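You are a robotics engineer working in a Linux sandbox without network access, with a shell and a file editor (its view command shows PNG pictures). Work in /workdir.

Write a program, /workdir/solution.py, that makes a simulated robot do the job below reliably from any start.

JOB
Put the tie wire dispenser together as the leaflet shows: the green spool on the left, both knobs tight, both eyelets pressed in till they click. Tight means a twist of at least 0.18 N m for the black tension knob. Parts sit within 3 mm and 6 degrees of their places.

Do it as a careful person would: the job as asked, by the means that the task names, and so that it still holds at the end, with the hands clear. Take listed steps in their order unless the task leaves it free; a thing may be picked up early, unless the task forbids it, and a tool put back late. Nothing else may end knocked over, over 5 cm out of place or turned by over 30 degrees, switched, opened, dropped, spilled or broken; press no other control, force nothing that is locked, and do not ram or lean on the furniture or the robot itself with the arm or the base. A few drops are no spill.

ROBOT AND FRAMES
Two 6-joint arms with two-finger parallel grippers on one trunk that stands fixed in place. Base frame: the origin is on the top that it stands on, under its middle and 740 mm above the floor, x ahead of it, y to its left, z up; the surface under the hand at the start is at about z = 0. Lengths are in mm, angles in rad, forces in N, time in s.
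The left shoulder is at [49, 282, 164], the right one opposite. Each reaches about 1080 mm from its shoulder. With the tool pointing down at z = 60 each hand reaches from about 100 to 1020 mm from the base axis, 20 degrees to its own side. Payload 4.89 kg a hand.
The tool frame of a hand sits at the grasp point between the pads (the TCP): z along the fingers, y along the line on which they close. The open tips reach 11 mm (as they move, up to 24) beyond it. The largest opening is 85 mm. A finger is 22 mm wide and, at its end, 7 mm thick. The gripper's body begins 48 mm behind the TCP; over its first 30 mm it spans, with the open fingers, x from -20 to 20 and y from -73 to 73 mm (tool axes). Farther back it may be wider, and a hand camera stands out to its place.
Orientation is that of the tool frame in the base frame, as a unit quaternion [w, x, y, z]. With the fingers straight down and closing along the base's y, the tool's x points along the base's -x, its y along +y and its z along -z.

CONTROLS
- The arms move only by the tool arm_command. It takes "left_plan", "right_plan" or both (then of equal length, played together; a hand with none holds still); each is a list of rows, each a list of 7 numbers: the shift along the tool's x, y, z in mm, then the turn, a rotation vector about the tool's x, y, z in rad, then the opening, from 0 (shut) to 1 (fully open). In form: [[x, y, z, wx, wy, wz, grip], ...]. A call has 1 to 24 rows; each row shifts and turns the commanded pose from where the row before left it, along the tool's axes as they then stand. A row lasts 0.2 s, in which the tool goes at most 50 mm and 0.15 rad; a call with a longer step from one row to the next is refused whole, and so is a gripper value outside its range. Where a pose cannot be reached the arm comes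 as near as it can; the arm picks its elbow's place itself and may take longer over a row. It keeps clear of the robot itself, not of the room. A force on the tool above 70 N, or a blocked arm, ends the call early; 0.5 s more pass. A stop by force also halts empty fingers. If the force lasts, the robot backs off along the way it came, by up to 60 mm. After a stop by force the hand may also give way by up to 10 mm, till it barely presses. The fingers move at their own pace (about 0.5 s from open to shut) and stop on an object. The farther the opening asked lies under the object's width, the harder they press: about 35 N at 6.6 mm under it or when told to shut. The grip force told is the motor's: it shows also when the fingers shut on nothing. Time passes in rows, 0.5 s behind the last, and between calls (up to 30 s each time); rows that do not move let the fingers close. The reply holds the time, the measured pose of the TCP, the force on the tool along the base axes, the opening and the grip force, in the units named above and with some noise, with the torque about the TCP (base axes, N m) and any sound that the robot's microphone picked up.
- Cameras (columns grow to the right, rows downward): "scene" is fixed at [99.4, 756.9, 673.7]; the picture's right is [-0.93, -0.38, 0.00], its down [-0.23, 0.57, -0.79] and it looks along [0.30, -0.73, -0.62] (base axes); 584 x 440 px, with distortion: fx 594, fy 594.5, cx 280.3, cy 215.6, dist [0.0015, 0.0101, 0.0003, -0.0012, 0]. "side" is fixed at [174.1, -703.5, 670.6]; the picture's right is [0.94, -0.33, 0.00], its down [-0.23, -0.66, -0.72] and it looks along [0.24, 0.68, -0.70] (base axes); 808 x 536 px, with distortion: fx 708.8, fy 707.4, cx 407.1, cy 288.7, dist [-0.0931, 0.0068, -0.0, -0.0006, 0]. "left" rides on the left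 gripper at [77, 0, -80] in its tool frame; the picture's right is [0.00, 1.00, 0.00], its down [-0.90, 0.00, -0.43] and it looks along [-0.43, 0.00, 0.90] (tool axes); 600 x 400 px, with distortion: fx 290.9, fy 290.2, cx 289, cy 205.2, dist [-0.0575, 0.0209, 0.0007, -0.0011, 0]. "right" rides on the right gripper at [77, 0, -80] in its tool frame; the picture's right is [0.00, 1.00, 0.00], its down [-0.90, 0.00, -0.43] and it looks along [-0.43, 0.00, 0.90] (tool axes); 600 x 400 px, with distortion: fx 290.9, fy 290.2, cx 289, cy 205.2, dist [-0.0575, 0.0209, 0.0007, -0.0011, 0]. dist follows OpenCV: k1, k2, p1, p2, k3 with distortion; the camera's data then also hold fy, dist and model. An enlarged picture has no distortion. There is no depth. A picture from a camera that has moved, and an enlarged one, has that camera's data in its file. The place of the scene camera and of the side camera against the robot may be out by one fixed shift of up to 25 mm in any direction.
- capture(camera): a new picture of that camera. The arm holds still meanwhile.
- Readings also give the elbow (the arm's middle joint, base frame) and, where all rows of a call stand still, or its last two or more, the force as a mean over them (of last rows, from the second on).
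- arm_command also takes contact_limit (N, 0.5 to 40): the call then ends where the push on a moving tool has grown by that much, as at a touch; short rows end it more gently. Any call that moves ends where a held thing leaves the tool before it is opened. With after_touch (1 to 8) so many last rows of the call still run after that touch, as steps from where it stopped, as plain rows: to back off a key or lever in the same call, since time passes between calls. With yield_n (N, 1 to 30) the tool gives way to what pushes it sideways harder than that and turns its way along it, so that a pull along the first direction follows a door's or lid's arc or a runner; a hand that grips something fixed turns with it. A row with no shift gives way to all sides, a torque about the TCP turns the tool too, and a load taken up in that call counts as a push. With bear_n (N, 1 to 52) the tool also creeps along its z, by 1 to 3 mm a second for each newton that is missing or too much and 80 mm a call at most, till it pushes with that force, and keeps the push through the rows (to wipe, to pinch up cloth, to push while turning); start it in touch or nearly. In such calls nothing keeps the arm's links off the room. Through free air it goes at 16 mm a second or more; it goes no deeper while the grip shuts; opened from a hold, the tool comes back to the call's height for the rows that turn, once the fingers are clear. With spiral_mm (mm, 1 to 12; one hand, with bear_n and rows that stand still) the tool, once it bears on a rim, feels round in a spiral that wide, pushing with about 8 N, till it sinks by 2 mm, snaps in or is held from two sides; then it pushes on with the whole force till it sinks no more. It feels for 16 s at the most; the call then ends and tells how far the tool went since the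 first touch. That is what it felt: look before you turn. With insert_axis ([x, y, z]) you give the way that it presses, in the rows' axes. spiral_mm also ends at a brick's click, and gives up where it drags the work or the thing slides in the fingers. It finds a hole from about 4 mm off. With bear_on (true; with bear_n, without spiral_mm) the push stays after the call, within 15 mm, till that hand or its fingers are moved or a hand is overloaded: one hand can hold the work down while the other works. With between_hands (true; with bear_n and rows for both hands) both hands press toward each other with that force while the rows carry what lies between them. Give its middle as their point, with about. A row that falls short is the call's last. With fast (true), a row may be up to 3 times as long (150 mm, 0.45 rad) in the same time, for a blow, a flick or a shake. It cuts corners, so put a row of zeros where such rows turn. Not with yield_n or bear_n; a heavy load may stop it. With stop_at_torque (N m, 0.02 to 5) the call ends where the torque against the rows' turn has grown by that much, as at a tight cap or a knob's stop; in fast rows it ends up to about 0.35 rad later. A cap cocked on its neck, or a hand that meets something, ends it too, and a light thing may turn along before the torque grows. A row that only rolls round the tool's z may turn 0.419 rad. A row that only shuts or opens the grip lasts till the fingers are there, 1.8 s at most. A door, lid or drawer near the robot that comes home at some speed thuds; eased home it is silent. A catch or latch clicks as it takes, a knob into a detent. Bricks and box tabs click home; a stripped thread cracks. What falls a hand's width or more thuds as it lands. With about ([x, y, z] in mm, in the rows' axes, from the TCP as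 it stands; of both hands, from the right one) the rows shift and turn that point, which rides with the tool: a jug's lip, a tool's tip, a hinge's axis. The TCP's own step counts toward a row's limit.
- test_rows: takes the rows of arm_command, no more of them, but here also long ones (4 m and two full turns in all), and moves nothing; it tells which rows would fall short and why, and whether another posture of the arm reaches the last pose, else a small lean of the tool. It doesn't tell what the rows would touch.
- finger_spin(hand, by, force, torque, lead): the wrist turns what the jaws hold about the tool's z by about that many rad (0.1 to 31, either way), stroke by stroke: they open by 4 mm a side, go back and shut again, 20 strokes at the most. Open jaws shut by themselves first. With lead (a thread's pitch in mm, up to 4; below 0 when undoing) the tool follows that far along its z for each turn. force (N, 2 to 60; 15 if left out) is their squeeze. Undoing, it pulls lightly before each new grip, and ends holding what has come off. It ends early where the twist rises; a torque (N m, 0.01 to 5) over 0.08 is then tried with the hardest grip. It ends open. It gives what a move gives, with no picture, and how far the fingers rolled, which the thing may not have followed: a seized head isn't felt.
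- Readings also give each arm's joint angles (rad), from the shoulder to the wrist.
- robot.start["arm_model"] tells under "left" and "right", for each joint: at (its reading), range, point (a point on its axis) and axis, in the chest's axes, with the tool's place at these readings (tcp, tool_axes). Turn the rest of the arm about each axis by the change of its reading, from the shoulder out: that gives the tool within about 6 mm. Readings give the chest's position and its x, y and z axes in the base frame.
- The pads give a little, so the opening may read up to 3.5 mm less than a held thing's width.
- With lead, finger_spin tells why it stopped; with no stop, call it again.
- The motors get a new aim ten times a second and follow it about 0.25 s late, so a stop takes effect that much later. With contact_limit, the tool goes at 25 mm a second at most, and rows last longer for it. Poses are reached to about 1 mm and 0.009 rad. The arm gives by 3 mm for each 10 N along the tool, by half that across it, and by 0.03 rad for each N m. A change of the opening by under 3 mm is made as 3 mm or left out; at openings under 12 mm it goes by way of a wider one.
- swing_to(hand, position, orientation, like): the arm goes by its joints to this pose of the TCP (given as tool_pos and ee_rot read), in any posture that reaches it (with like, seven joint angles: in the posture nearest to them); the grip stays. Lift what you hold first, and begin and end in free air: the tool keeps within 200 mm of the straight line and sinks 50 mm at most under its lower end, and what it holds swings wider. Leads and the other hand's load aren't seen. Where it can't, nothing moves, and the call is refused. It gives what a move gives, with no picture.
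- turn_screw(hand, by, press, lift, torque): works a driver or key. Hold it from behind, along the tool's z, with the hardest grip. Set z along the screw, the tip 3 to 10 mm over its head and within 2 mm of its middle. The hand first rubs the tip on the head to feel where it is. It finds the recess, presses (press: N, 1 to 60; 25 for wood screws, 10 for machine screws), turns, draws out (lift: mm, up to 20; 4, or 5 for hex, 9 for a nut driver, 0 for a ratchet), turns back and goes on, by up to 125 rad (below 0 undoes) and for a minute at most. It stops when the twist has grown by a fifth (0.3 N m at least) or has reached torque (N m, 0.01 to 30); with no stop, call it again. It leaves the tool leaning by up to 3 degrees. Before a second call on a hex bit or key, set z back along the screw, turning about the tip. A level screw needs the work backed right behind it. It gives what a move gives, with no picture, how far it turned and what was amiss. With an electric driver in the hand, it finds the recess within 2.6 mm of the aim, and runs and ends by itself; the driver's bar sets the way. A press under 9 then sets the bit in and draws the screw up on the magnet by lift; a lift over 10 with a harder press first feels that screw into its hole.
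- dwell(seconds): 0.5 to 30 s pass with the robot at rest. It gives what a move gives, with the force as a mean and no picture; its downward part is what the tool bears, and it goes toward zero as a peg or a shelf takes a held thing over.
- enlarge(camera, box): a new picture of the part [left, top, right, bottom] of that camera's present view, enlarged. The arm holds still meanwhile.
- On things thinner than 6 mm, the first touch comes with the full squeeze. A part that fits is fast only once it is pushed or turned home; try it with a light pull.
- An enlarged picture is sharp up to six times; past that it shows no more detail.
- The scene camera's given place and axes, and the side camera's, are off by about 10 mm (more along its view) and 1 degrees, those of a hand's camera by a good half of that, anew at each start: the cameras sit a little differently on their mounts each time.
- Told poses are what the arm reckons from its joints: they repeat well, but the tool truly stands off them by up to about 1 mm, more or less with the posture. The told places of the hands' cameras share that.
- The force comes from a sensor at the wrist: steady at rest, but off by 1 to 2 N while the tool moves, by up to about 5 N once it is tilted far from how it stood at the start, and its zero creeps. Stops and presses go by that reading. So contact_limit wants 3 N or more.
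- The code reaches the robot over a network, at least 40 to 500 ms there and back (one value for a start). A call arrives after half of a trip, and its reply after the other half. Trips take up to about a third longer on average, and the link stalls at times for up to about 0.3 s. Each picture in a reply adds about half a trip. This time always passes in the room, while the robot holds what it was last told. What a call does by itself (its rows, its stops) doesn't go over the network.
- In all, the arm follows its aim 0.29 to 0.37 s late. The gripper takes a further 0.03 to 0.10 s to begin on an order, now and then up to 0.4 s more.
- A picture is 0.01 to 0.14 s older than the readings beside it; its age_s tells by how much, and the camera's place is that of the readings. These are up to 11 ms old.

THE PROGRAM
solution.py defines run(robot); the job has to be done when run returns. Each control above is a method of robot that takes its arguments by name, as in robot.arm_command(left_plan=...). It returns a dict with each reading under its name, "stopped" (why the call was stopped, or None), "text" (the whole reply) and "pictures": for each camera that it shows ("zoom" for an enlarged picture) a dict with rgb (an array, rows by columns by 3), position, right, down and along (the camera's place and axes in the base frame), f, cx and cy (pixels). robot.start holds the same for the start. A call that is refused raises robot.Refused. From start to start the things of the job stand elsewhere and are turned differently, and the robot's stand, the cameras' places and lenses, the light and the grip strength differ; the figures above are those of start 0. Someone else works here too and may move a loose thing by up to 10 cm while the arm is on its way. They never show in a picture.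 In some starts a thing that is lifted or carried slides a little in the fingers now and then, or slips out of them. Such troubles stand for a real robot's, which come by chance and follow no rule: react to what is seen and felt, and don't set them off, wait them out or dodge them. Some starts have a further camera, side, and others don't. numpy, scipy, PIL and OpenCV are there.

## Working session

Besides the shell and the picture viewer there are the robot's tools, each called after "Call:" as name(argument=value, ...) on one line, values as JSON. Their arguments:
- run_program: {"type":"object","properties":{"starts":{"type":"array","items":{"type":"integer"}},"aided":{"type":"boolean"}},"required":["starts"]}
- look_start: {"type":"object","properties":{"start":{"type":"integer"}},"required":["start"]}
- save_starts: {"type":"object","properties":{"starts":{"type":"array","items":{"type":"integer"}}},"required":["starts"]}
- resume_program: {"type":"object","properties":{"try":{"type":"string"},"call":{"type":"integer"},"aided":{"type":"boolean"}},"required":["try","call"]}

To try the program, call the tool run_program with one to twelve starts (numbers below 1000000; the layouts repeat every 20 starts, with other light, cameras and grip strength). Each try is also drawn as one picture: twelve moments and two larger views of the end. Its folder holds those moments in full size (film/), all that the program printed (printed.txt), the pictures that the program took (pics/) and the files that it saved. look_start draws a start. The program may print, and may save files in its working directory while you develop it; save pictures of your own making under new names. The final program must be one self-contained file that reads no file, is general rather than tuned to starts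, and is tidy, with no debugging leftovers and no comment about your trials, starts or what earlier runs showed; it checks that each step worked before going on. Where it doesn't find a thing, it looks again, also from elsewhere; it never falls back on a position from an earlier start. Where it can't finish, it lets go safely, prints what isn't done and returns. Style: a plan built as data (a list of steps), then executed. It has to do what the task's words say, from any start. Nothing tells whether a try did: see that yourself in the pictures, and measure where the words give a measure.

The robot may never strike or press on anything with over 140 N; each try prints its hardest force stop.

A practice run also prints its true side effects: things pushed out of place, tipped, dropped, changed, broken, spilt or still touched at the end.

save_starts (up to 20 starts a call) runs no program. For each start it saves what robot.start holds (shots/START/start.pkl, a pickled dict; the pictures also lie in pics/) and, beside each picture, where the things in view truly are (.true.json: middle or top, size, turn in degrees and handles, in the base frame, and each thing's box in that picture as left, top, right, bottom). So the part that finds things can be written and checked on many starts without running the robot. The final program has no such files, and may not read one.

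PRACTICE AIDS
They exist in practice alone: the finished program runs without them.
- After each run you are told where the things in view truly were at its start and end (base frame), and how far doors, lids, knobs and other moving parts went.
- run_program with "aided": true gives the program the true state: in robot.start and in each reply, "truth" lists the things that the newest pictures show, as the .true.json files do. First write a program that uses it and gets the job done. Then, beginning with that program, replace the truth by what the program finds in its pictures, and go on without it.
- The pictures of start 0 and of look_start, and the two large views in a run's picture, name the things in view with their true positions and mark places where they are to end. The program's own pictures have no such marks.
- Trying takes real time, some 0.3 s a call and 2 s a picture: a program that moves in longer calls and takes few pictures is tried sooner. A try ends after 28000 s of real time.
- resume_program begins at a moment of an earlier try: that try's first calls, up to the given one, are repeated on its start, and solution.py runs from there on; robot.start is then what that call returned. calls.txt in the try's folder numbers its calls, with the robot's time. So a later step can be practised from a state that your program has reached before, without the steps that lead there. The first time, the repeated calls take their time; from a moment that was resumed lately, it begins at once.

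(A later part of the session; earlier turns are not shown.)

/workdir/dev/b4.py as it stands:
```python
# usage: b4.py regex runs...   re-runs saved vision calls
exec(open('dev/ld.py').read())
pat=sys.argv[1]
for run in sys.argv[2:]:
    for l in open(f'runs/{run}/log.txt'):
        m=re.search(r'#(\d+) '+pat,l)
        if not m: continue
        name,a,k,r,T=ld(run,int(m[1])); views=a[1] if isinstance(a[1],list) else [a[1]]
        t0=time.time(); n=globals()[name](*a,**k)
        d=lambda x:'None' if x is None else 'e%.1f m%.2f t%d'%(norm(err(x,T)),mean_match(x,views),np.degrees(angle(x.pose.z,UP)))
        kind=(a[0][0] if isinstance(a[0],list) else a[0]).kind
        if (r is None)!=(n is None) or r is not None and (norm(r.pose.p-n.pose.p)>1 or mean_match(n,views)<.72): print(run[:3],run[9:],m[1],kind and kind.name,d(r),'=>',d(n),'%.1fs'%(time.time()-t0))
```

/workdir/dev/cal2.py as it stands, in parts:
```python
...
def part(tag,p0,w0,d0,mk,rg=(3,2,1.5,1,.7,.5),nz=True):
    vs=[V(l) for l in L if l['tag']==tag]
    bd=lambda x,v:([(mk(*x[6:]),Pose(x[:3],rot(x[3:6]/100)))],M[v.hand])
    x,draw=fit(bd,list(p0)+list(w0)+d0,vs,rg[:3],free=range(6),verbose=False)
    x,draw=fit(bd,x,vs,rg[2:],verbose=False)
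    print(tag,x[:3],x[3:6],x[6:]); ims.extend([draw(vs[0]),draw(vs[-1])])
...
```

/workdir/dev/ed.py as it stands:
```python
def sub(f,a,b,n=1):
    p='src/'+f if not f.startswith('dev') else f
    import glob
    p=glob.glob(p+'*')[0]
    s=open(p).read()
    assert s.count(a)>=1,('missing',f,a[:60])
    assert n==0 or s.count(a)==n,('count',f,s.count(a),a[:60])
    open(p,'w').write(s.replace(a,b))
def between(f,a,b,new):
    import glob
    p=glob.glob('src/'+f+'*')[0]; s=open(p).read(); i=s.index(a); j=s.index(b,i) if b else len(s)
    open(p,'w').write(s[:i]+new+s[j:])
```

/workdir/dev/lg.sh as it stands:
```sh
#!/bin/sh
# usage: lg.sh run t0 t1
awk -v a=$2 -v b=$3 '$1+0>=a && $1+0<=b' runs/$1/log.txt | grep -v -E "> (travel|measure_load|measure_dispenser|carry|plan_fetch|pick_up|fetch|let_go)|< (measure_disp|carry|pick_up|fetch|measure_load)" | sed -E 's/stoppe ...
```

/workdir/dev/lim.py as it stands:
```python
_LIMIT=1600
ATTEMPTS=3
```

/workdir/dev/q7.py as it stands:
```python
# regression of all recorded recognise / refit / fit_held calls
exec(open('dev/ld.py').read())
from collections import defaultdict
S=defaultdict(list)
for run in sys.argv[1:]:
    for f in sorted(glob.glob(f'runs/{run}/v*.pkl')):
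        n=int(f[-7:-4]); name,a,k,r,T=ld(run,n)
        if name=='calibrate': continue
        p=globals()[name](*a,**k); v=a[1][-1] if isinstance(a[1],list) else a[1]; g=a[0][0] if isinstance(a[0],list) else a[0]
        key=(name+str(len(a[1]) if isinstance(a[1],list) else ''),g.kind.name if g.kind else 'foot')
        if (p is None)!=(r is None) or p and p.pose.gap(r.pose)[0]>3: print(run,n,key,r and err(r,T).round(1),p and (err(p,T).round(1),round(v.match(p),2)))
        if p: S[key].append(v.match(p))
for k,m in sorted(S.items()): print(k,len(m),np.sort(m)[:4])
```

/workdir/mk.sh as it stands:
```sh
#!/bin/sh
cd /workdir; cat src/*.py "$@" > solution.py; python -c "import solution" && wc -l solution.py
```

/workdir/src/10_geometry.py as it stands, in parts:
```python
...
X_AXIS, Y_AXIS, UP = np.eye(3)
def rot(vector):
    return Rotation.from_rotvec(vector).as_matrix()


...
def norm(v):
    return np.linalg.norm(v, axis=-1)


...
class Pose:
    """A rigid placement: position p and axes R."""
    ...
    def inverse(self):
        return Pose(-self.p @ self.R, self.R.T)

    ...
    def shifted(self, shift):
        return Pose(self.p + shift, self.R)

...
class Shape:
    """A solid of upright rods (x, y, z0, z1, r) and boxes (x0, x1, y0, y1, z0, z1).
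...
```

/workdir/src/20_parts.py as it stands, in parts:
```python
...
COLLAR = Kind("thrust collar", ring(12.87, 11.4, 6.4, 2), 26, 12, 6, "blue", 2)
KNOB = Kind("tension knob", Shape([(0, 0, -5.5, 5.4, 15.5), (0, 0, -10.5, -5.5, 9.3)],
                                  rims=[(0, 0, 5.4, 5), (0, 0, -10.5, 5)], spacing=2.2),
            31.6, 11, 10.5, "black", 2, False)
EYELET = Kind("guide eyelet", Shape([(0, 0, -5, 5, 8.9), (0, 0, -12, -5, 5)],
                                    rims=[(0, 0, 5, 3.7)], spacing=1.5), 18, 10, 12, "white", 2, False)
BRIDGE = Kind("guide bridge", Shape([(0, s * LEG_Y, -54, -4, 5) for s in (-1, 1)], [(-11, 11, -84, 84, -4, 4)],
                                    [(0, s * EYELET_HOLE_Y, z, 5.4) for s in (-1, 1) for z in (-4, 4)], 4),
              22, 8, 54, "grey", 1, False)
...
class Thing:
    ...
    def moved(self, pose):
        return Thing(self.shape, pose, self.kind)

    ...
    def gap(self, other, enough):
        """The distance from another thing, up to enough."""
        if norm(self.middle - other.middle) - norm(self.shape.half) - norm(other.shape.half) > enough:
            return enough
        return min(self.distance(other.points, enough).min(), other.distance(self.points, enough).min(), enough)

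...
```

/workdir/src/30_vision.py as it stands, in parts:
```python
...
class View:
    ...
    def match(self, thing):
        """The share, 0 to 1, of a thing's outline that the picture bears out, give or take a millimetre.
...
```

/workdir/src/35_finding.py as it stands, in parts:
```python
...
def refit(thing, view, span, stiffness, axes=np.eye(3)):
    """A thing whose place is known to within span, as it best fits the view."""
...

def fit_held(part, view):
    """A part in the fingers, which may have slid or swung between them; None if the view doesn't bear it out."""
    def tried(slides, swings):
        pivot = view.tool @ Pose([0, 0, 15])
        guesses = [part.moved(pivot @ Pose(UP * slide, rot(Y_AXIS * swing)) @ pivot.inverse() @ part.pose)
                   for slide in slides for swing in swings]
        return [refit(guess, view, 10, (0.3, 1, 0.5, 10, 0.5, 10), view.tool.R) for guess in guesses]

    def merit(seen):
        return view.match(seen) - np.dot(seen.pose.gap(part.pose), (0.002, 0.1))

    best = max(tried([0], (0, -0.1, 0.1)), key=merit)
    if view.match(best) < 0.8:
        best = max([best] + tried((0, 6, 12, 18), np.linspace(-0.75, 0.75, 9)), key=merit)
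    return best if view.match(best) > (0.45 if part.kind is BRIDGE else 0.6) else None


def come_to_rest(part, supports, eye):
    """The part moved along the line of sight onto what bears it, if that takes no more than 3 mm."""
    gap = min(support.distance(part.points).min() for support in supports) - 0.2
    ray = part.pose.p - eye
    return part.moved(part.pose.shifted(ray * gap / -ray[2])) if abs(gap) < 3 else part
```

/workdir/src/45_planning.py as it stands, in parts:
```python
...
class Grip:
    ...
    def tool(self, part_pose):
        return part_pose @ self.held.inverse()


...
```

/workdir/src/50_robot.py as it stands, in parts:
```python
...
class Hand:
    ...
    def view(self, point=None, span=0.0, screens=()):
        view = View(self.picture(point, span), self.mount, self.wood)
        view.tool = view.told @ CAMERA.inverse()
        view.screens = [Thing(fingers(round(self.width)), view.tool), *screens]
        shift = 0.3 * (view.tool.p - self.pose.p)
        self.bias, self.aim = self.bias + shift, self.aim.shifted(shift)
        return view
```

```bash
cd /workdir && cat > /tmp/e.py <<'EOF'
exec(open('dev/ed.py').read())
sub('20','Shape([(0, 0, -5.5, 5.4, 15.5), (0, 0, -10.5, -5.5, 9.3)]','Shape([(0, 0, -5.1, 5.4, 15.65), (0, 0, -10.5, -5.1, 9.3)]')
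sub('20','''Shape([(0, 0, -5, 5, 8.9), (0, 0, -12, -5, 5)],
                                    rims=[(0, 0, 5, 3.7)]''','''Shape([(0, 0, -4.6, 4.9, 8.8), (0, 0, -12, -4.6, 4.75)],
                                    rims=[(0, 0, 5, 3.7)]''')
between('35','def fit_held(','def come_to_rest','''def fit_held(part, view):
    """A part in the fingers, which may have slid down or swung between them; None if the view doesn't bear it out."""
    def tried(slides, swings):
        pivot = view.tool @ Pose([0, 0, 15])
        swung = [pivot @ Pose(R=rot(Y_AXIS * swing)) @ pivot.inverse() @ part.pose for swing in swings]
        return [refit(part.moved(pose.shifted(-UP * slide)), view, 10, (0.5, 1, 0.7, 10, 0.5, 10), view.tool.R)
                for pose in swung for slide in slides]

    def merit(seen):
        sideways = norm((seen.pose.p - part.pose.p)[:2])
        return view.match(seen) - min(0.04 * sideways, 0.12) - 0.15 * seen.pose.gap(part.pose)[1]

    best = max(tried([0], (0, -0.1, 0.1)), key=merit)
    if merit(best) < 0.75:
        best = max([best] + tried((0, 3, 7, 12, 18), np.linspace(-0.75, 0.75, 9)), key=merit)
    return best if view.match(best) > (0.45 if part.kind is BRIDGE else 0.6) else None


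''')
EOF
python /tmp/e.py; (python dev/b4.py 'fit_held' 015_start0 015_start2 015_start8 > /tmp/o1 & python dev/b4.py 'fit_held' 015_start13 013_start7 013_start11 > /tmp/o2; wait); cat /tmp/o1 /tmp/o2;  (python dev/q7.py 015_start0 015_start2 > /tmp/o1 & python dev/q7.py 015_start8 015_start13 > /tmp/o2; wait); grep -v "^015" /tmp/o1 | cut -c1-100;  grep "^015" /tmp/o1 /tmp/o2 | grep recognise | cut -c9-150
```

```text
015 2 094 guide bridge e1.3 m0.55 t44 => e0.7 m0.55 t44 2.7s
015 2 102 guide eyelet e0.6 m0.73 t0 => e2.2 m0.79 t0 1.3s
015 8 032 green spool e13.5 m0.64 t14 => e1.0 m0.81 t0 2.1s
015 8 033 green spool e18.0 m0.59 t16 => e1.2 m0.71 t12 2.2s
015 8 034 green spool e18.4 m0.52 t0 => None 2.0s
015 8 036 green spool None => e4.9 m0.80 t0 1.9s
015 8 037 green spool e11.1 m0.46 t23 => e1.9 m0.82 t8 1.6s
015 8 083 guide bridge e4.3 m0.63 t45 => e4.4 m0.63 t45 1.8s
015 8 093 guide bridge e1.2 m0.79 t0 => e1.5 m0.90 t0 2.3s
015 8 121 guide eyelet e0.5 m0.74 t0 => e1.9 m0.82 t0 1.1s
013 7 073 tension knob e0.8 m0.68 t0 => e2.1 m0.86 t1 1.6s
013 7 108 tension knob e1.3 m0.70 t0 => e3.5 m0.85 t0 1.9s
013 7 126 tension knob e0.7 m0.78 t5 => e2.4 m0.89 t1 1.9s
013 11 058 thrust collar e2.5 m0.74 t89 => e1.8 m0.83 t90 1.2s
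013 11 074 thrust collar e2.3 m0.78 t89 => e2.0 m0.87 t90 1.3s
013 11 086 thrust collar e2.5 m0.77 t90 => e2.2 m0.85 t91 1.3s
013 11 098 thrust collar e1.9 m0.75 t90 => e1.2 m0.84 t91 1.4s
013 11 102 thrust collar e2.3 m0.72 t89 => e2.0 m0.83 t90 1.4s
013 11 114 thrust collar e2.5 m0.71 t90 => e1.1 m0.82 t90 1.4s
013 11 118 thrust collar e2.0 m0.75 t90 => e2.4 m0.84 t91 1.4s
013 11 122 thrust collar e1.8 m0.74 t90 => e1.8 m0.84 t90 1.2s
013 11 130 thrust collar e2.7 m0.77 t90 => e1.9 m0.87 t90 1.1s
013 11 181 tension knob e9.7 m0.61 t5 => e9.5 m0.62 t5 1.6s
('fit_held', 'bare spool') 2 [0.85 0.85]
('fit_held', 'brake pad') 6 [0.9  0.91 0.92 0.92]
('fit_held', 'green spool') 2 [0.81 0.83]
('fit_held', 'guide bridge') 9 [0.55 0.83 0.9  0.92]
('fit_held', 'guide eyelet') 23 [0.76 0.79 0.79 0.81]
('fit_held', 'tension knob') 7 [0.84 0.87 0.88 0.89]
('fit_held', 'thrust collar') 4 [0.92 0.92 0.96 0.98]
('recognise1', 'bare spool') 5 [0.84 0.85 0.86 0.91]
('recognise1', 'brake pad') 8 [0.95 0.96 0.96 0.97]
('recognise1', 'green spool') 3 [0.78 0.8  0.89]
('recognise1', 'guide bridge') 6 [0.68 0.76 0.88 0.9 ]
('recognise1', 'guide eyelet') 18 [0.84 0.86 0.88 0.89]
('recognise1', 'tension knob') 11 [0.77 0.79 0.8  0.82]
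('recognise1', 'thrust collar') 8 [0.89 0.9  0.9  0.91]
('recognise2', 'bare spool') 3 [0.76 0.76 0.78]
('recognise2', 'brake pad') 4 [0.92 0.93 0.94 0.95]
('recognise2', 'green spool') 2 [0.76 0.77]
('recognise2', 'guide bridge') 4 [0.78 0.83 0.85 0.86]
('recognise2', 'guide eyelet') 14 [0.53 0.81 0.81 0.82]
('recognise2', 'tension knob') 7 [0.84 0.85 0.88 0.88]
('recognise2', 'thrust collar') 4 [0.93 0.93 0.94 0.95]
('refit', 'bare spool') 5 [0.03 0.85 0.87 0.87]
('refit', 'brake pad') 8 [0.93 0.94 0.95 0.96]
('refit', 'foot') 33 [0.02 0.02 0.02 0.05]
('refit', 'green spool') 4 [0.82 0.83 0.85 0.85]
('refit', 'guide bridge') 5 [0.75 0.87 0.87 0.87]
('refit', 'guide eyelet') 26 [0.12 0.14 0.17 0.18]
('refit', 'tension knob') 15 [0.83 0.84 0.84 0.85]
('refit', 'thrust collar') 8 [0.92 0.94 0.96 0.97]
015_start0 14 ('recognise1', 'guide eyelet') [ 0.9 -1.5 -2.2] (array([-0. , -1.6,  6.7]), np.float64(0.84))
015_start0 15 ('recognise1', 'guide eyelet') [1.  0.  4.9] (array([ 1. ,  0.2, 10.3]), np.float64(0.97))
015_start0 17 ('recognise1', 'guide eyelet') [-92.8 274.5   1.3] None
015_start0 18 ('recognise1', 'guide eyelet') [-206.8  646.8    6.3] None
015_start0 19 ('recognise1', 'guide eyelet') [-0.5 -0.1  2.3] (array([-1.3,  1.7,  7.9]), np.float64(0.89))
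015_start0 101 ('recognise2', 'guide eyelet') None (array([-14.6,   7.4,  40.6]), np.float64(0.53))
015_start0 102 ('recognise1', 'guide eyelet') [ 0.1 -0.3 -0.8] (array([-0.9,  1.1,  2.8]), np.float64(0.86))
015_start0 106 ('recognise1', 'guide eyelet') [ 0.8 -0.7 -1.8] (array([-0.2,  1. ,  2.1]), np.float64(0.88))
015_start2 10 ('recognise1', 'guide bridge') [-3.7 75.6 43.2] None
015_start2 11 ('recognise1', 'tension knob') [-2.7  0.4 -6.6] (array([ -3.4,   0.6, -11.2]), np.float64(0.93))
015_start2 12 ('recognise1', 'tension knob') [ 2.6 -0.2  5.5] (array([1.6, 0.4, 1.6]), np.float64(0.79))
015_start2 13 ('recognise1', 'guide eyelet') [ 1.1 -1.1  3.9] (array([ 1.1, -2.3,  9.9]), np.float64(0.9))
015_start2 14 ('recognise1', 'guide eyelet') [-0.  -0.1  7. ] (array([-0.3,  0.5, 12.4]), np.float64(0.93))
015_start2 84 ('recognise1', 'guide bridge') [ 19.  176.6  22.8] None
015_start8 9 ('recognise1', 'guide bridge') [-4.9  5.  24.9] (array([-14.2,   6. ,  31.1]), np.float64(0.71))
015_start8 10 ('recognise1', 'tension knob') [ 1.4  0.3 -1.9] (array([ 2.5, -0.1,  1.8]), np.float64(0.78))
015_start8 12 ('recognise1', 'tension knob') [ 238.9 -284.6   18.2] None
015_start8 14 ('recognise1', 'tension knob') [ 0.6  1.  -8.1] (array([  0.1,   1.6, -12.4]), np.float64(0.94))
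015_start8 15 ('recognise1', 'guide eyelet') [1.4 0.8 5.5] (array([ 1.3,  1.3, 10.6]), np.float64(0.88))
015_start8 16 ('recognise1', 'guide eyelet') [ 1.1 -0.4  0.8] (array([ 0.3, -2.2,  7.1]), np.float64(0.93))
015_start8 80 ('recognise1', 'guide bridge') [ 0.8 11.5 -5.5] (array([ 0.6,  1.6, -4.1]), np.float64(0.73))
015_start8 97 ('recognise1', 'guide eyelet') [ 0.2  0.2 -0.4] (array([-1. , -0.5,  2.2]), np.float64(0.92))
015_start8 103 ('recognise1', 'guide eyelet') [-0.1  0.5 -0.7] (array([-1.4, -0.2,  2. ]), np.float64(0.91))
015_start8 131 ('recognise2', 'guide eyelet') [-58.2  -9.   64.3] None
015_start13 10 ('recognise1', 'tension knob') [-0.5  1.  -4.9] (array([-0.9,  1. , -8.5]), np.float64(0.92))
015_start13 11 ('recognise1', 'tension knob') [ 4.7 -2.  13.8] (array([ 4. , -1.5, 10.4]), np.float64(0.84))
015_start13 12 ('recognise1', 'guide eyelet') [0.4 0.6 7.4] (array([ 0.5,  0.7, 12.8]), np.float64(0.94))
015_start13 13 ('recognise1', 'guide eyelet') [ 1.9  0.4 -0.1] (array([ 2.5, -2. ,  6.7]), np.float64(0.94))
```

```bash
cd /workdir && cat > /tmp/e.py <<'EOF'
exec(open('dev/ed.py').read())
sub('20','Shape([(0, 0, -5.1, 5.4, 15.65), (0, 0, -10.5, -5.1, 9.3)]','Shape([(0, 0, -5.3, 5.4, 15.6), (0, 0, -10.5, -5.3, 9.3)]')
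sub('20','''Shape([(0, 0, -4.6, 4.9, 8.8), (0, 0, -12, -4.6, 4.75)],''','''Shape([(0, 0, -4.6, 5, 8.9), (0, 0, -12, -4.6, 4.75)],''')
between('35','def fit_held(','def come_to_rest','''def fit_held(part, view):
    """A part in the fingers, which may have slid down or swung between them; None if the view doesn't bear it out."""
    def tried(slides, swings, stiffness):
        pivot = view.tool @ Pose([0, 0, 15])
        swung = [pivot @ Pose(R=rot(Y_AXIS * swing)) @ pivot.inverse() @ part.pose for swing in swings]
        return [refit(part.moved(pose.shifted(-UP * slide)), view, 10, (stiffness,) * 3 + (10, 0.5, 10), view.tool.R)
                for pose in swung for slide in slides]

    def merit(seen):
        return view.match(seen) - np.dot(seen.pose.gap(part.pose), (0.002, 0.1))

    best = max(tried([0], (0, -0.1, 0.1), 3), key=merit)
    if view.match(best) < 0.66 or np.any(np.greater(best.pose.gap(part.pose), (3, 0.15))):
        best = max([best] + tried((0, 6, 12, 18), np.linspace(-0.75, 0.75, 9), 0.4), key=merit)
    return best if view.match(best) > (0.45 if part.kind is BRIDGE else 0.6) else None


''')
EOF
python /tmp/e.py; (python dev/b4.py 'fit_held' 015_start0 015_start2 015_start8 > /tmp/o1 & python dev/b4.py 'fit_held' 015_start13 013_start7 013_start11 > /tmp/o2; wait); cat /tmp/o1 /tmp/o2 | grep -v "013 11.*collar"; ./mk.sh dev/hook.py dev/lim.py
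```

```text
015 2 094 guide bridge e1.3 m0.55 t44 => e0.9 m0.58 t44 1.8s
015 8 032 green spool e13.5 m0.64 t14 => e0.8 m0.80 t0 1.5s
015 8 033 green spool e18.0 m0.59 t16 => e1.2 m0.71 t12 1.4s
015 8 034 green spool e18.4 m0.52 t0 => None 1.4s
015 8 036 green spool None => e1.9 m0.85 t9 1.5s
015 8 037 green spool e11.1 m0.46 t23 => e1.3 m0.92 t11 1.3s
015 8 083 guide bridge e4.3 m0.63 t45 => e4.2 m0.63 t45 1.5s
015 8 093 guide bridge e1.2 m0.79 t0 => e4.9 m0.66 t5 0.2s
013 7 073 tension knob e0.8 m0.69 t0 => e1.8 m0.71 t4 0.1s
013 11 181 tension knob e9.7 m0.62 t5 => e8.6 m0.61 t4 1.3s
2072 solution.py
```

```bash
cd /workdir && cat > /tmp/e.py <<'EOF'
exec(open('dev/ed.py').read())
sub('35','''    if view.match(best) < 0.66 or np.any''','''    usual = 0.66 if part.kind in (KNOB, EYELET) else 0.78
    if view.match(best) < usual or np.any''')
EOF
python /tmp/e.py; ./mk.sh dev/hook.py dev/lim.py
```

```text
2073 solution.py
```

Call:
run_program(starts=[1,3,4,12], aided=true)

```text
start 1: the program ran to its end; ended at 714 s after 480 calls; force stops 0; side effects: none; picture: runs/016_start1/film.png
truly, at the start (base frame, mm): wire guide bridge middle [514.0, -344.0, 29.0], turned 72.0 degrees; cork brake pad middle [205.0, 300.0, 14.0], turned 60.0 degrees; green wire spool middle [496.0, 434.0, 39.0], turned -180.0 degrees; blue thrust collar middle [194.0, 170.0, 6.0], turned -32.0 degrees; cork brake pad middle [232.0, 35.0, 19.0], turned -111.0 degrees; bare wire spool middle [466.0, 230.0, 39.0], turned -70.0 degrees; blue thrust collar middle [344.0, 410.0, 20.0], turned -69.0 degrees; black tension knob middle [262.0, -189.0, 22.0], turned -34.0 degrees; white guide eyelet middle [312.0, -131.0, 23.0], turned 66.0 degrees; black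 tension knob middle [294.0, -266.0, 22.0], turned 151.0 degrees; white guide eyelet middle [407.0, -295.0, 23.0], turned 77.0 degrees; tie wire leaflet middle [642.0, 74.0, 133.0], turned -90.0 degrees; red dispenser foot middle [375.0, 30.0, 62.0], turned -90.0 degrees; tie wire work board middle [365.0, 30.0, 14.0], turned -90.0 degrees; orange work t-shirt middle [354.0, 608.0, 40.0], its own corners (two of the hem, then the upper outer ends) [[357.0, 726.0, 7.0], [365.0, 590.0, 1.0], [247.0, 707.0, 5.0], [420.0, 687.0, 1.0]], the middle of its top edge [334.0, 479.0, 10.0], 13% lying open
truly, at the end (base frame, mm): wire guide bridge middle [333.0, 30.0, 59.0], turned 90.0 degrees; cork brake pad middle [402.0, -18.0, 34.0], turned 45.0 degrees; green wire spool middle [402.0, 78.0, 64.0], turned 131.0 degrees; blue thrust collar middle [401.0, -19.0, 95.0], turned -40.0 degrees; cork brake pad middle [402.0, 78.0, 34.0], turned -82.0 degrees; bare wire spool middle [402.0, -19.0, 64.0], turned -101.0 degrees; blue thrust collar middle [401.0, 78.0, 95.0], turned -128.0 degrees; black tension knob middle [402.0, -18.0, 109.0], turned 122.0 degrees; white guide eyelet middle [332.0, 78.0, 90.0], turned 90.0 degrees; black tension knob middle [401.0, 78.0, 109.0], turned -45.0 degrees; white guide eyelet middle [333.0, -18.0, 90.0], turned 114.0 degrees; orange work t-shirt middle [354.0, 608.0, 40.0], its own corners (two of the hem, then the upper outer ends) [[357.0, 726.0, 7.0], [365.0, 590.0, 1.0], [247.0, 707.0, 5.0], [420.0, 687.0, 1.0]], the middle of its top edge [334.0, 479.0, 10.0], 13% lying open
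212 left thrust collar: the thrust collar has been moved
222 left thrust collar: the thrust collar isn't where it was seen
714 The dispenser is put together.

start 3: the program ran to its end; ended at 198 s after 148 calls; force stops 0; side effects: none; picture: runs/016_start3/film.png
truly, at the start (base frame, mm): wire guide bridge middle [304.0, -325.0, 43.0], turned 3.0 degrees; cork brake pad middle [122.0, 246.0, 5.0], turned 140.0 degrees; green wire spool middle [376.0, 421.0, 39.0], turned 89.0 degrees; blue thrust collar middle [314.0, 450.0, 20.0], turned 60.0 degrees; cork brake pad middle [191.0, 170.0, 19.0], turned 31.0 degrees; bare wire spool middle [426.0, 232.0, 39.0], turned -96.0 degrees; blue thrust collar middle [185.0, 262.0, 20.0], turned -53.0 degrees; black tension knob middle [195.0, -111.0, 22.0], turned 28.0 degrees; white guide eyelet middle [243.0, -89.0, 23.0], turned 53.0 degrees; black tension knob middle [156.0, -221.0, 15.0], turned -155.0 degrees; white guide eyelet middle [274.0, -220.0, 23.0], turned 10.0 degrees; tie wire leaflet middle [591.0, 5.0, 133.0], turned -87.0 degrees; red dispenser foot middle [325.0, 80.0, 62.0], turned -90.0 degrees; tie wire work board middle [315.0, 80.0, 14.0], turned -90.0 degrees; orange work t-shirt middle [304.0, 658.0, 40.0], its own corners (two of the hem, then the upper outer ends) [[307.0, 776.0, 7.0], [315.0, 640.0, 1.0], [197.0, 757.0, 5.0], [370.0, 737.0, 1.0]], the middle of its top edge [284.0, 529.0, 10.0], 13% lying open
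truly, at the end (base frame, mm): wire guide bridge middle [304.0, -325.0, 43.0], turned 3.0 degrees; cork brake pad middle [122.0, 246.0, 5.0], turned 140.0 degrees; green wire spool middle [376.0, 421.0, 39.0], turned 89.0 degrees; blue thrust collar middle [314.0, 450.0, 20.0], turned 60.0 degrees; cork brake pad middle [352.0, 128.0, 35.0], turned 34.0 degrees; bare wire spool middle [426.0, 232.0, 39.0], turned -96.0 degrees; blue thrust collar middle [185.0, 262.0, 20.0], turned -53.0 degrees; black tension knob middle [195.0, -111.0, 22.0], turned 27.0 degrees; white guide eyelet middle [243.0, -89.0, 23.0], turned 53.0 degrees; black tension knob middle [156.0, -221.0, 15.0], turned -155.0 degrees; white guide eyelet middle [274.0, -220.0, 23.0], turned 10.0 degrees; orange work t-shirt middle [304.0, 658.0, 40.0], its own corners (two of the hem, then the upper outer ends) [[307.0, 776.0, 7.0], [315.0, 640.0, 1.0], [197.0, 757.0, 5.0], [370.0, 737.0, 1.0]], the middle of its top edge [284.0, 529.0, 10.0], 13% lying open
131 right brake pad: the brake pad isn't where it was seen
162 right brake pad: the brake pad isn't where it was seen
188 right brake pad: the brake pad isn't where it was seen
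198 Not done: right brake pad, green spool on the left, bare spool on the right, left thrust collar, right thrust collar, left knob started, left knob tight, right knob started, right knob tight, guide bridge, left eyelet set in, left eyelet clicked home, right eyelet set in, right eyelet clicked home

start 4: the program ran to its end; ended at 961 s after 621 calls; force stops 0; side effects: none; picture: runs/016_start4/film.png
truly, at the start (base frame, mm): wire guide bridge middle [426.0, -353.0, 30.0], turned -145.0 degrees; cork brake pad middle [178.0, 291.0, 19.0], turned 144.0 degrees; green wire spool middle [444.0, 298.0, 39.0], turned -132.0 degrees; blue thrust collar middle [176.0, 232.0, 20.0], turned -21.0 degrees; cork brake pad middle [189.0, 374.0, 19.0], turned -153.0 degrees; bare wire spool middle [389.0, 129.0, 39.0], turned 104.0 degrees; blue thrust collar middle [260.0, 325.0, 20.0], turned -168.0 degrees; black tension knob middle [213.0, -278.0, 22.0], turned -22.0 degrees; white guide eyelet middle [302.0, -220.0, 23.0], turned 35.0 degrees; black tension knob middle [215.0, -367.0, 22.0], turned -49.0 degrees; white guide eyelet middle [306.0, -407.0, 23.0], turned 144.0 degrees; tie wire leaflet middle [597.0, 92.0, 133.0], turned -91.0 degrees; red dispenser foot middle [325.0, -20.0, 62.0], turned -90.0 degrees; tie wire work board middle [315.0, -20.0, 14.0], turned -90.0 degrees
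truly, at the end (base frame, mm): wire guide bridge middle [283.0, -20.0, 59.0], turned 90.0 degrees; cork brake pad middle [352.0, 28.0, 34.0], turned 126.0 degrees; green wire spool middle [352.0, 28.0, 64.0], turned -169.0 degrees; blue thrust collar middle [352.0, 28.0, 95.0], turned -28.0 degrees; cork brake pad middle [352.0, -68.0, 34.0], turned 139.0 degrees; bare wire spool middle [352.0, -68.0, 64.0], turned 89.0 degrees; blue thrust collar middle [352.0, -68.0, 95.0], turned 147.0 degrees; black tension knob middle [352.0, 28.0, 109.0], turned 136.0 degrees; white guide eyelet middle [283.0, 28.0, 90.0], turned 77.0 degrees; black tension knob middle [352.0, -68.0, 109.0], turned 116.0 degrees; white guide eyelet middle [283.0, -68.0, 90.0], turned -148.0 degrees; orange work t-shirt middle [304.0, 558.0, 40.0], its own corners (two of the hem, then the upper outer ends) [[307.0, 676.0, 7.0], [315.0, 540.0, 1.0], [197.0, 657.0, 5.0], [370.0, 637.0, 1.0]], the middle of its top edge [284.0, 429.0, 10.0], 13% lying open
111 left brake pad: the brake pad is no longer in the left hand
224 green spool on the left: the green spool is no longer in the left hand
722 guide bridge: the guide bridge isn't where it was seen
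771 guide bridge: the guide bridge is no longer in the right hand
961 The dispenser is put together.

start 12: the program ran to its end; ended at 625 s after 423 calls; force stops 0; side effects: none; picture: runs/016_start12/film.png
truly, at the start (base frame, mm): wire guide bridge middle [478.0, -240.0, 27.0], turned -150.0 degrees; cork brake pad middle [278.0, 462.0, 19.0], turned -96.0 degrees; green wire spool middle [424.0, 433.0, 39.0], turned -15.0 degrees; blue thrust collar middle [187.0, 293.0, 6.0], turned 107.0 degrees; cork brake pad middle [337.0, 220.0, 19.0], turned -16.0 degrees; bare wire spool middle [438.0, 312.0, 39.0], turned -166.0 degrees; blue thrust collar middle [232.0, 394.0, 20.0], turned 161.0 degrees; black tension knob middle [242.0, -140.0, 22.0], turned -18.0 degrees; white guide eyelet middle [398.0, -148.0, 23.0], turned 73.0 degrees; black tension knob middle [184.0, -196.0, 8.0], turned 176.0 degrees; white guide eyelet middle [306.0, -164.0, 23.0], turned 137.0 degrees; tie wire leaflet middle [643.0, 144.0, 133.0], turned -88.0 degrees; red dispenser foot middle [375.0, 80.0, 62.0], turned -90.0 degrees; tie wire work board middle [365.0, 80.0, 14.0], turned -90.0 degrees; orange work t-shirt middle [354.0, 658.0, 40.0], its own corners (two of the hem, then the upper outer ends) [[356.0, 776.0, 7.0], [365.0, 640.0, 1.0], [247.0, 757.0, 5.0], [420.0, 737.0, 1.0]], the middle of its top edge [334.0, 530.0, 10.0], 13% lying open
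truly, at the end (base frame, mm): wire guide bridge middle [375.0, 281.0, 43.0], turned 180.0 degrees; cork brake pad middle [402.0, 128.0, 34.0], turned -153.0 degrees; green wire spool middle [402.0, 128.0, 64.0], turned -61.0 degrees; blue thrust collar middle [402.0, 128.0, 95.0], turned 111.0 degrees; cork brake pad middle [402.0, 32.0, 34.0], turned 5.0 degrees; bare wire spool middle [402.0, 32.0, 64.0], turned 150.0 degrees; blue thrust collar middle [401.0, 32.0, 95.0], turned 105.0 degrees; black tension knob middle [401.0, 32.0, 109.0], turned 115.0 degrees; white guide eyelet middle [398.0, -148.0, 23.0], turned 73.0 degrees; black tension knob middle [402.0, 128.0, 109.0], turned -22.0 degrees; white guide eyelet middle [306.0, -164.0, 23.0], turned 137.0 degrees; orange work t-shirt middle [354.0, 658.0, 40.0], its own corners (two of the hem, then the upper outer ends) [[356.0, 776.0, 7.0], [365.0, 640.0, 1.0], [247.0, 757.0, 5.0], [420.0, 737.0, 1.0]], the middle of its top edge [334.0, 530.0, 10.0], 13% lying open
519 guide bridge: the guide bridge isn't where it was seen
547 guide bridge: the guide bridge isn't where it was seen
608 guide bridge: the dispenser can't be made out
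625 Not done: guide bridge, left eyelet set in, left eyelet clicked home, right eyelet set in, right eyelet clicked home
```

```bash
cd /workdir; dev/lg.sh 016_start1 585 714 165 | grep -v -E "> (hover|grasp|put_in|inspect|find_seated|stand_over)|< (hover|inspect|find_seated|stand_over|plan_fetch)|recognise" | sed -E 's/ j6 -?[0-9.]+//' | tail -62
```

```text
 638.6 #084 refit <guide eyelet [311.3 -131. 26.2]> -> <guide eyelet [311.2 -130.8 26.2]> m 0.92 err [-0.8 0.1 -0.3] tilt 0/0 0.0s
 639.9 c414 R 2 [311.6 -130.9 70.6] F [0.5 -0.3 -0.3] w 35.9 g 0.1 
 641.7 c415 R 6 {'CL': 6.0} [311.7 -130.7 46.7] F [1.2 0.5 -0.8] w 35.9 g 0.0 
 642.8 c416 R 1 [311.7 -130.7 46.6] F [0.5 0.1 -0.8] w 17.7 g 23.8 
 644.7 c417 R 6 {'CL': 6.5} [311.3 -130.8 72.4] F [0.6 0.3 -0.9] w 17.7 g 24.1 
 647.7 c419 R 9 [345.1 93.3 136. ] F [0.6 0.9 -0.8] w 17.7 g 24.4 
 647.7 #085 fit_held <guide eyelet [345. 93.6 115.5] z[-0.001 0.002 1. ]> -> <guide eyelet [344.8 93.3 115.2] z[-0.006 -0.004 1. ]> m 0.82 err [-0.2 0.3 -0.3] tilt 0
 647.7 #086 refit <guide bridge [333. 30.3 83.9]> -> <guide bridge [332.2 29.9 83.8]> m 0.60 err [-0.8 -0.1 -0.2] tilt 0/0 0.1s
 649.3 c422 R 1 [331.8 78.1 136.4] F [1. 0.4 -1.4] w 17.7 g 23.6 
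 650.1 c423 R 1 [332.1 78.4 125.1] F [0.6 -0.4 -0.3] w 17.7 g 23.9 
 651.4 c424 R 3 {'CL': 5.5} [332.5 78.4 119.3] F [0.8 -0.3 -1.3] w 17.3 g 23.3 STOP3 touch
 652.9 c425 R 4 {'CL': 6.5} [332.7 78.4 134.7] F [0.4 -0.6 -1.1] w 17.3 g 23.8 
 655.0 c427 R 5 [345.5 93.5 137.3] F [0.6 -0.6 -0.3] w 17.3 g 24.5 
 655.0 #087 fit_held <guide eyelet [344.9 93.4 116.5] z[0.003 -0.005 1. ]> -> <guide eyelet [345. 93.4 116.5] z[0.005 -0.002 1. ]> m 0.76 err [-1. 0.4 -1. ] tilt 0/1
 655.0 #088 refit <guide bridge [333. 30.3 83.9]> -> <guide bridge [332.2 29.7 83.8]> m 0.60 err [0.2 -0.3 -0.2] tilt 0/0 0.1s
 656.7 c430 R 2 [332.6 77.8 137.1] F [0.4 -0.2 -0.8] w 17.3 g 24.0 
 657.6 c431 R 1 [332.5 77.8 124.7] F [0.2 0.3 -0.4] w 17.3 g 23.5 
 659.1 c432 R 3 {'CL': 5.5} [332.6 77.9 114.2] F [0.2 -0.4 0.2] w 17.3 g 23.5 STOP3 touch
 660.2 c433 R 1 [332.6 77.9 114.1] F [0.2 -0.4 -0.4] w 29.6 g 0.0 
 661.7 c434 R 4 [332.4 77.8 166.1] F [0.6 -0.1 -1.3] w 29.6 g 0.1 
 661.7 #089 refit <guide eyelet [332.8 78.3 93.4]> -> <guide eyelet [332.4 78.5 93.1]> m 0.85 err [-0.6 0.5 -1.4] tilt 0/0 0.0s
 661.7 > press_home <seat guide eyelet +48>
 663.2 c437 R 2 [332.2 77.9 167.8] F [0.8 -0.2 -1. ] w 29.6 g 0.0 
 663.2 #090 refit <guide eyelet [332.8 78.3 93.4]> -> <guide eyelet [332.3 78.2 93. ]> m 0.84 err [-0.7 0.2 -1.5] tilt 0/0 0.0s
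 664.5 c439 R 1 [332.7 78.5 167.9] F [1.1 -0.4 -1.3] w 0.0 g 19.2 
 665.8 c440 R 3 [332.6 77.9 127.4] F [0.1 -0.1 -0.3] w 0.0 g 20.1 
 667.0 c441 R 2 {'CL': 4} [332.7 77.8 123.1] F [0.1 -0.3 0.6] w 0.0 g 14.0 STOP2 touch
 669.2 c442 R 8 {'bear_n': 24} [333.1 77.9 121.7] F [-1. -6.7 23.7] w 0.0 g 13.8 snap 
 670.7 c443 R 4 [332.2 78. 127.8] F [1. 0.1 -1.5] w 0.0 g 19.5 
 671.6 c444 R 1 [332.4 78.1 132.4] F [0.7 0.2 -1.1] w 0.0 g 19.4 
 672.7 c445 R 2 [332. 78.1 171.8] F [-0.1 -0.7 -1.2] w 0.0 g 19.5 
 672.7 > place <seat guide eyelet -48>
 675.9 c447 R 11 [420.9 -293.6 136.2] F [-0.2 -0.1 -0.9] w 85.1 g 0.0 
 678.4 c450 R 5 [367.4 -294.1 128.7] F [0.7 -0.3 -1.2] w 85.1 g 0.0 
 681.3 c453 R 3 [406.4 -294.1 107.8] F [0.3 0.4 -0.7] w 36.5 g 0.1 
 681.3 #093 refit <guide eyelet [406.3 -294.2 26.2]> -> <guide eyelet [406.3 -294.2 26.2]> m 0.93 err [-0.8 0.8 -0.3] tilt 0/0 0.0s
 682.5 c455 R 2 [406.4 -294.4 72.2] F [0.8 -0.7 -0.7] w 36.5 g 0.1 
 684.4 c456 R 6 {'CL': 6.0} [406.6 -294.3 47.7] F [0.8 0.2 -1.1] w 36.5 g 0.0 
 685.5 c457 R 1 [406.6 -294.3 47.7] F [0.8 -0.1 -0.8] w 17.7 g 23.8 
 687.4 c458 R 6 {'CL': 6.5} [407. -294.6 73.2] F [0.3 -0.2 -1.2] w 17.7 g 24.0 
 691.4 c460 R 14 [348.9 -6.6 137.2] F [0. -0.1 -0.7] w 17.7 g 23.3 
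 691.4 #094 fit_held <guide eyelet [349. -6.2 115.5] z[-0.001 -0.003 1. ]> -> <guide eyelet [348.6 -6.5 115.1] z[-0.005 -0.005 1. ]> m 0.85 err [-0.4 0.5 -0.4] tilt 
 691.4 #095 refit <guide bridge [333. 30.3 83.9]> -> <guide bridge [331.6 29.9 83.8]> m 0.80 err [-0.4 -0.1 -0.2] tilt 0/0 0.1s
 693.0 c463 R 2 [333.2 -18. 137. ] F [0.8 -0.9 -0.6] w 17.7 g 24.1 
 693.9 c464 R 1 [333. -18.4 125.4] F [0.3 -0.1 -0.2] w 17.7 g 23.5 
 695.3 c465 R 3 {'CL': 5.5} [333.3 -17.8 116.2] F [0.4 -0.4 0.8] w 17.7 g 23.8 STOP3 touch
 696.4 c466 R 1 [333.3 -17.8 116.1] F [0.4 -0.3 0.1] w 29.6 g 0.0 
 697.9 c467 R 4 [332.2 -17.9 168.3] F [0.8 -0.7 -1.7] w 29.6 g 0.1 
 697.9 #096 refit <guide eyelet [333.1 -17.7 93.4]> -> <guide eyelet [332.6 -17.5 93.4]> m 0.87 err [-0.5 0.5 -1.1] tilt 0/0 0.0s
 697.9 > press_home <seat guide eyelet -48>
 699.4 c470 R 2 [333.5 -17.6 166.9] F [1.1 -0.1 -0.6] w 29.6 g 0.1 
 699.4 #097 refit <guide eyelet [333.1 -17.7 93.4]> -> <guide eyelet [332.5 -17.5 93.2]> m 0.89 err [-0.5 0.5 -1.3] tilt 0/0 0.0s
 700.7 c472 R 1 [333.5 -17.6 166.9] F [0.9 -0.3 -0.7] w 0.0 g 19.5 
 702.0 c473 R 3 [332.4 -17.6 127.6] F [0.3 -0.2 -0.3] w 0.0 g 19.1 
 703.3 c474 R 3 {'CL': 4} [332.7 -17.5 123.2] F [-0.1 -0.6 0.4] w 0.0 g 14.3 STOP3 touch
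 705.6 c475 R 8 {'bear_n': 24} [333.2 -17.6 121.7] F [-1.8 -4.6 24.4] w 0.0 g 13.8 snap 
 707.1 c476 R 4 [332.2 -17.7 129.2] F [0.7 -0.4 -2. ] w 0.0 g 19.2 
 708.0 c477 R 1 [332.3 -17.8 131.5] F [-0.1 -0.4 -1.8] w 0.0 g 19.8 
 709.2 c478 R 3 [332.4 -17.3 172.3] F [0.4 -0.3 -1. ] w 0.0 g 19.3 
 709.2 > clear_hands
 713.9 c480 R 18 [369.9 -560.1 400.9] F [0.8 0.3 -0.6] w 85.1 g 0.1 
 713.9 PRINT The dispenser is put together.
```

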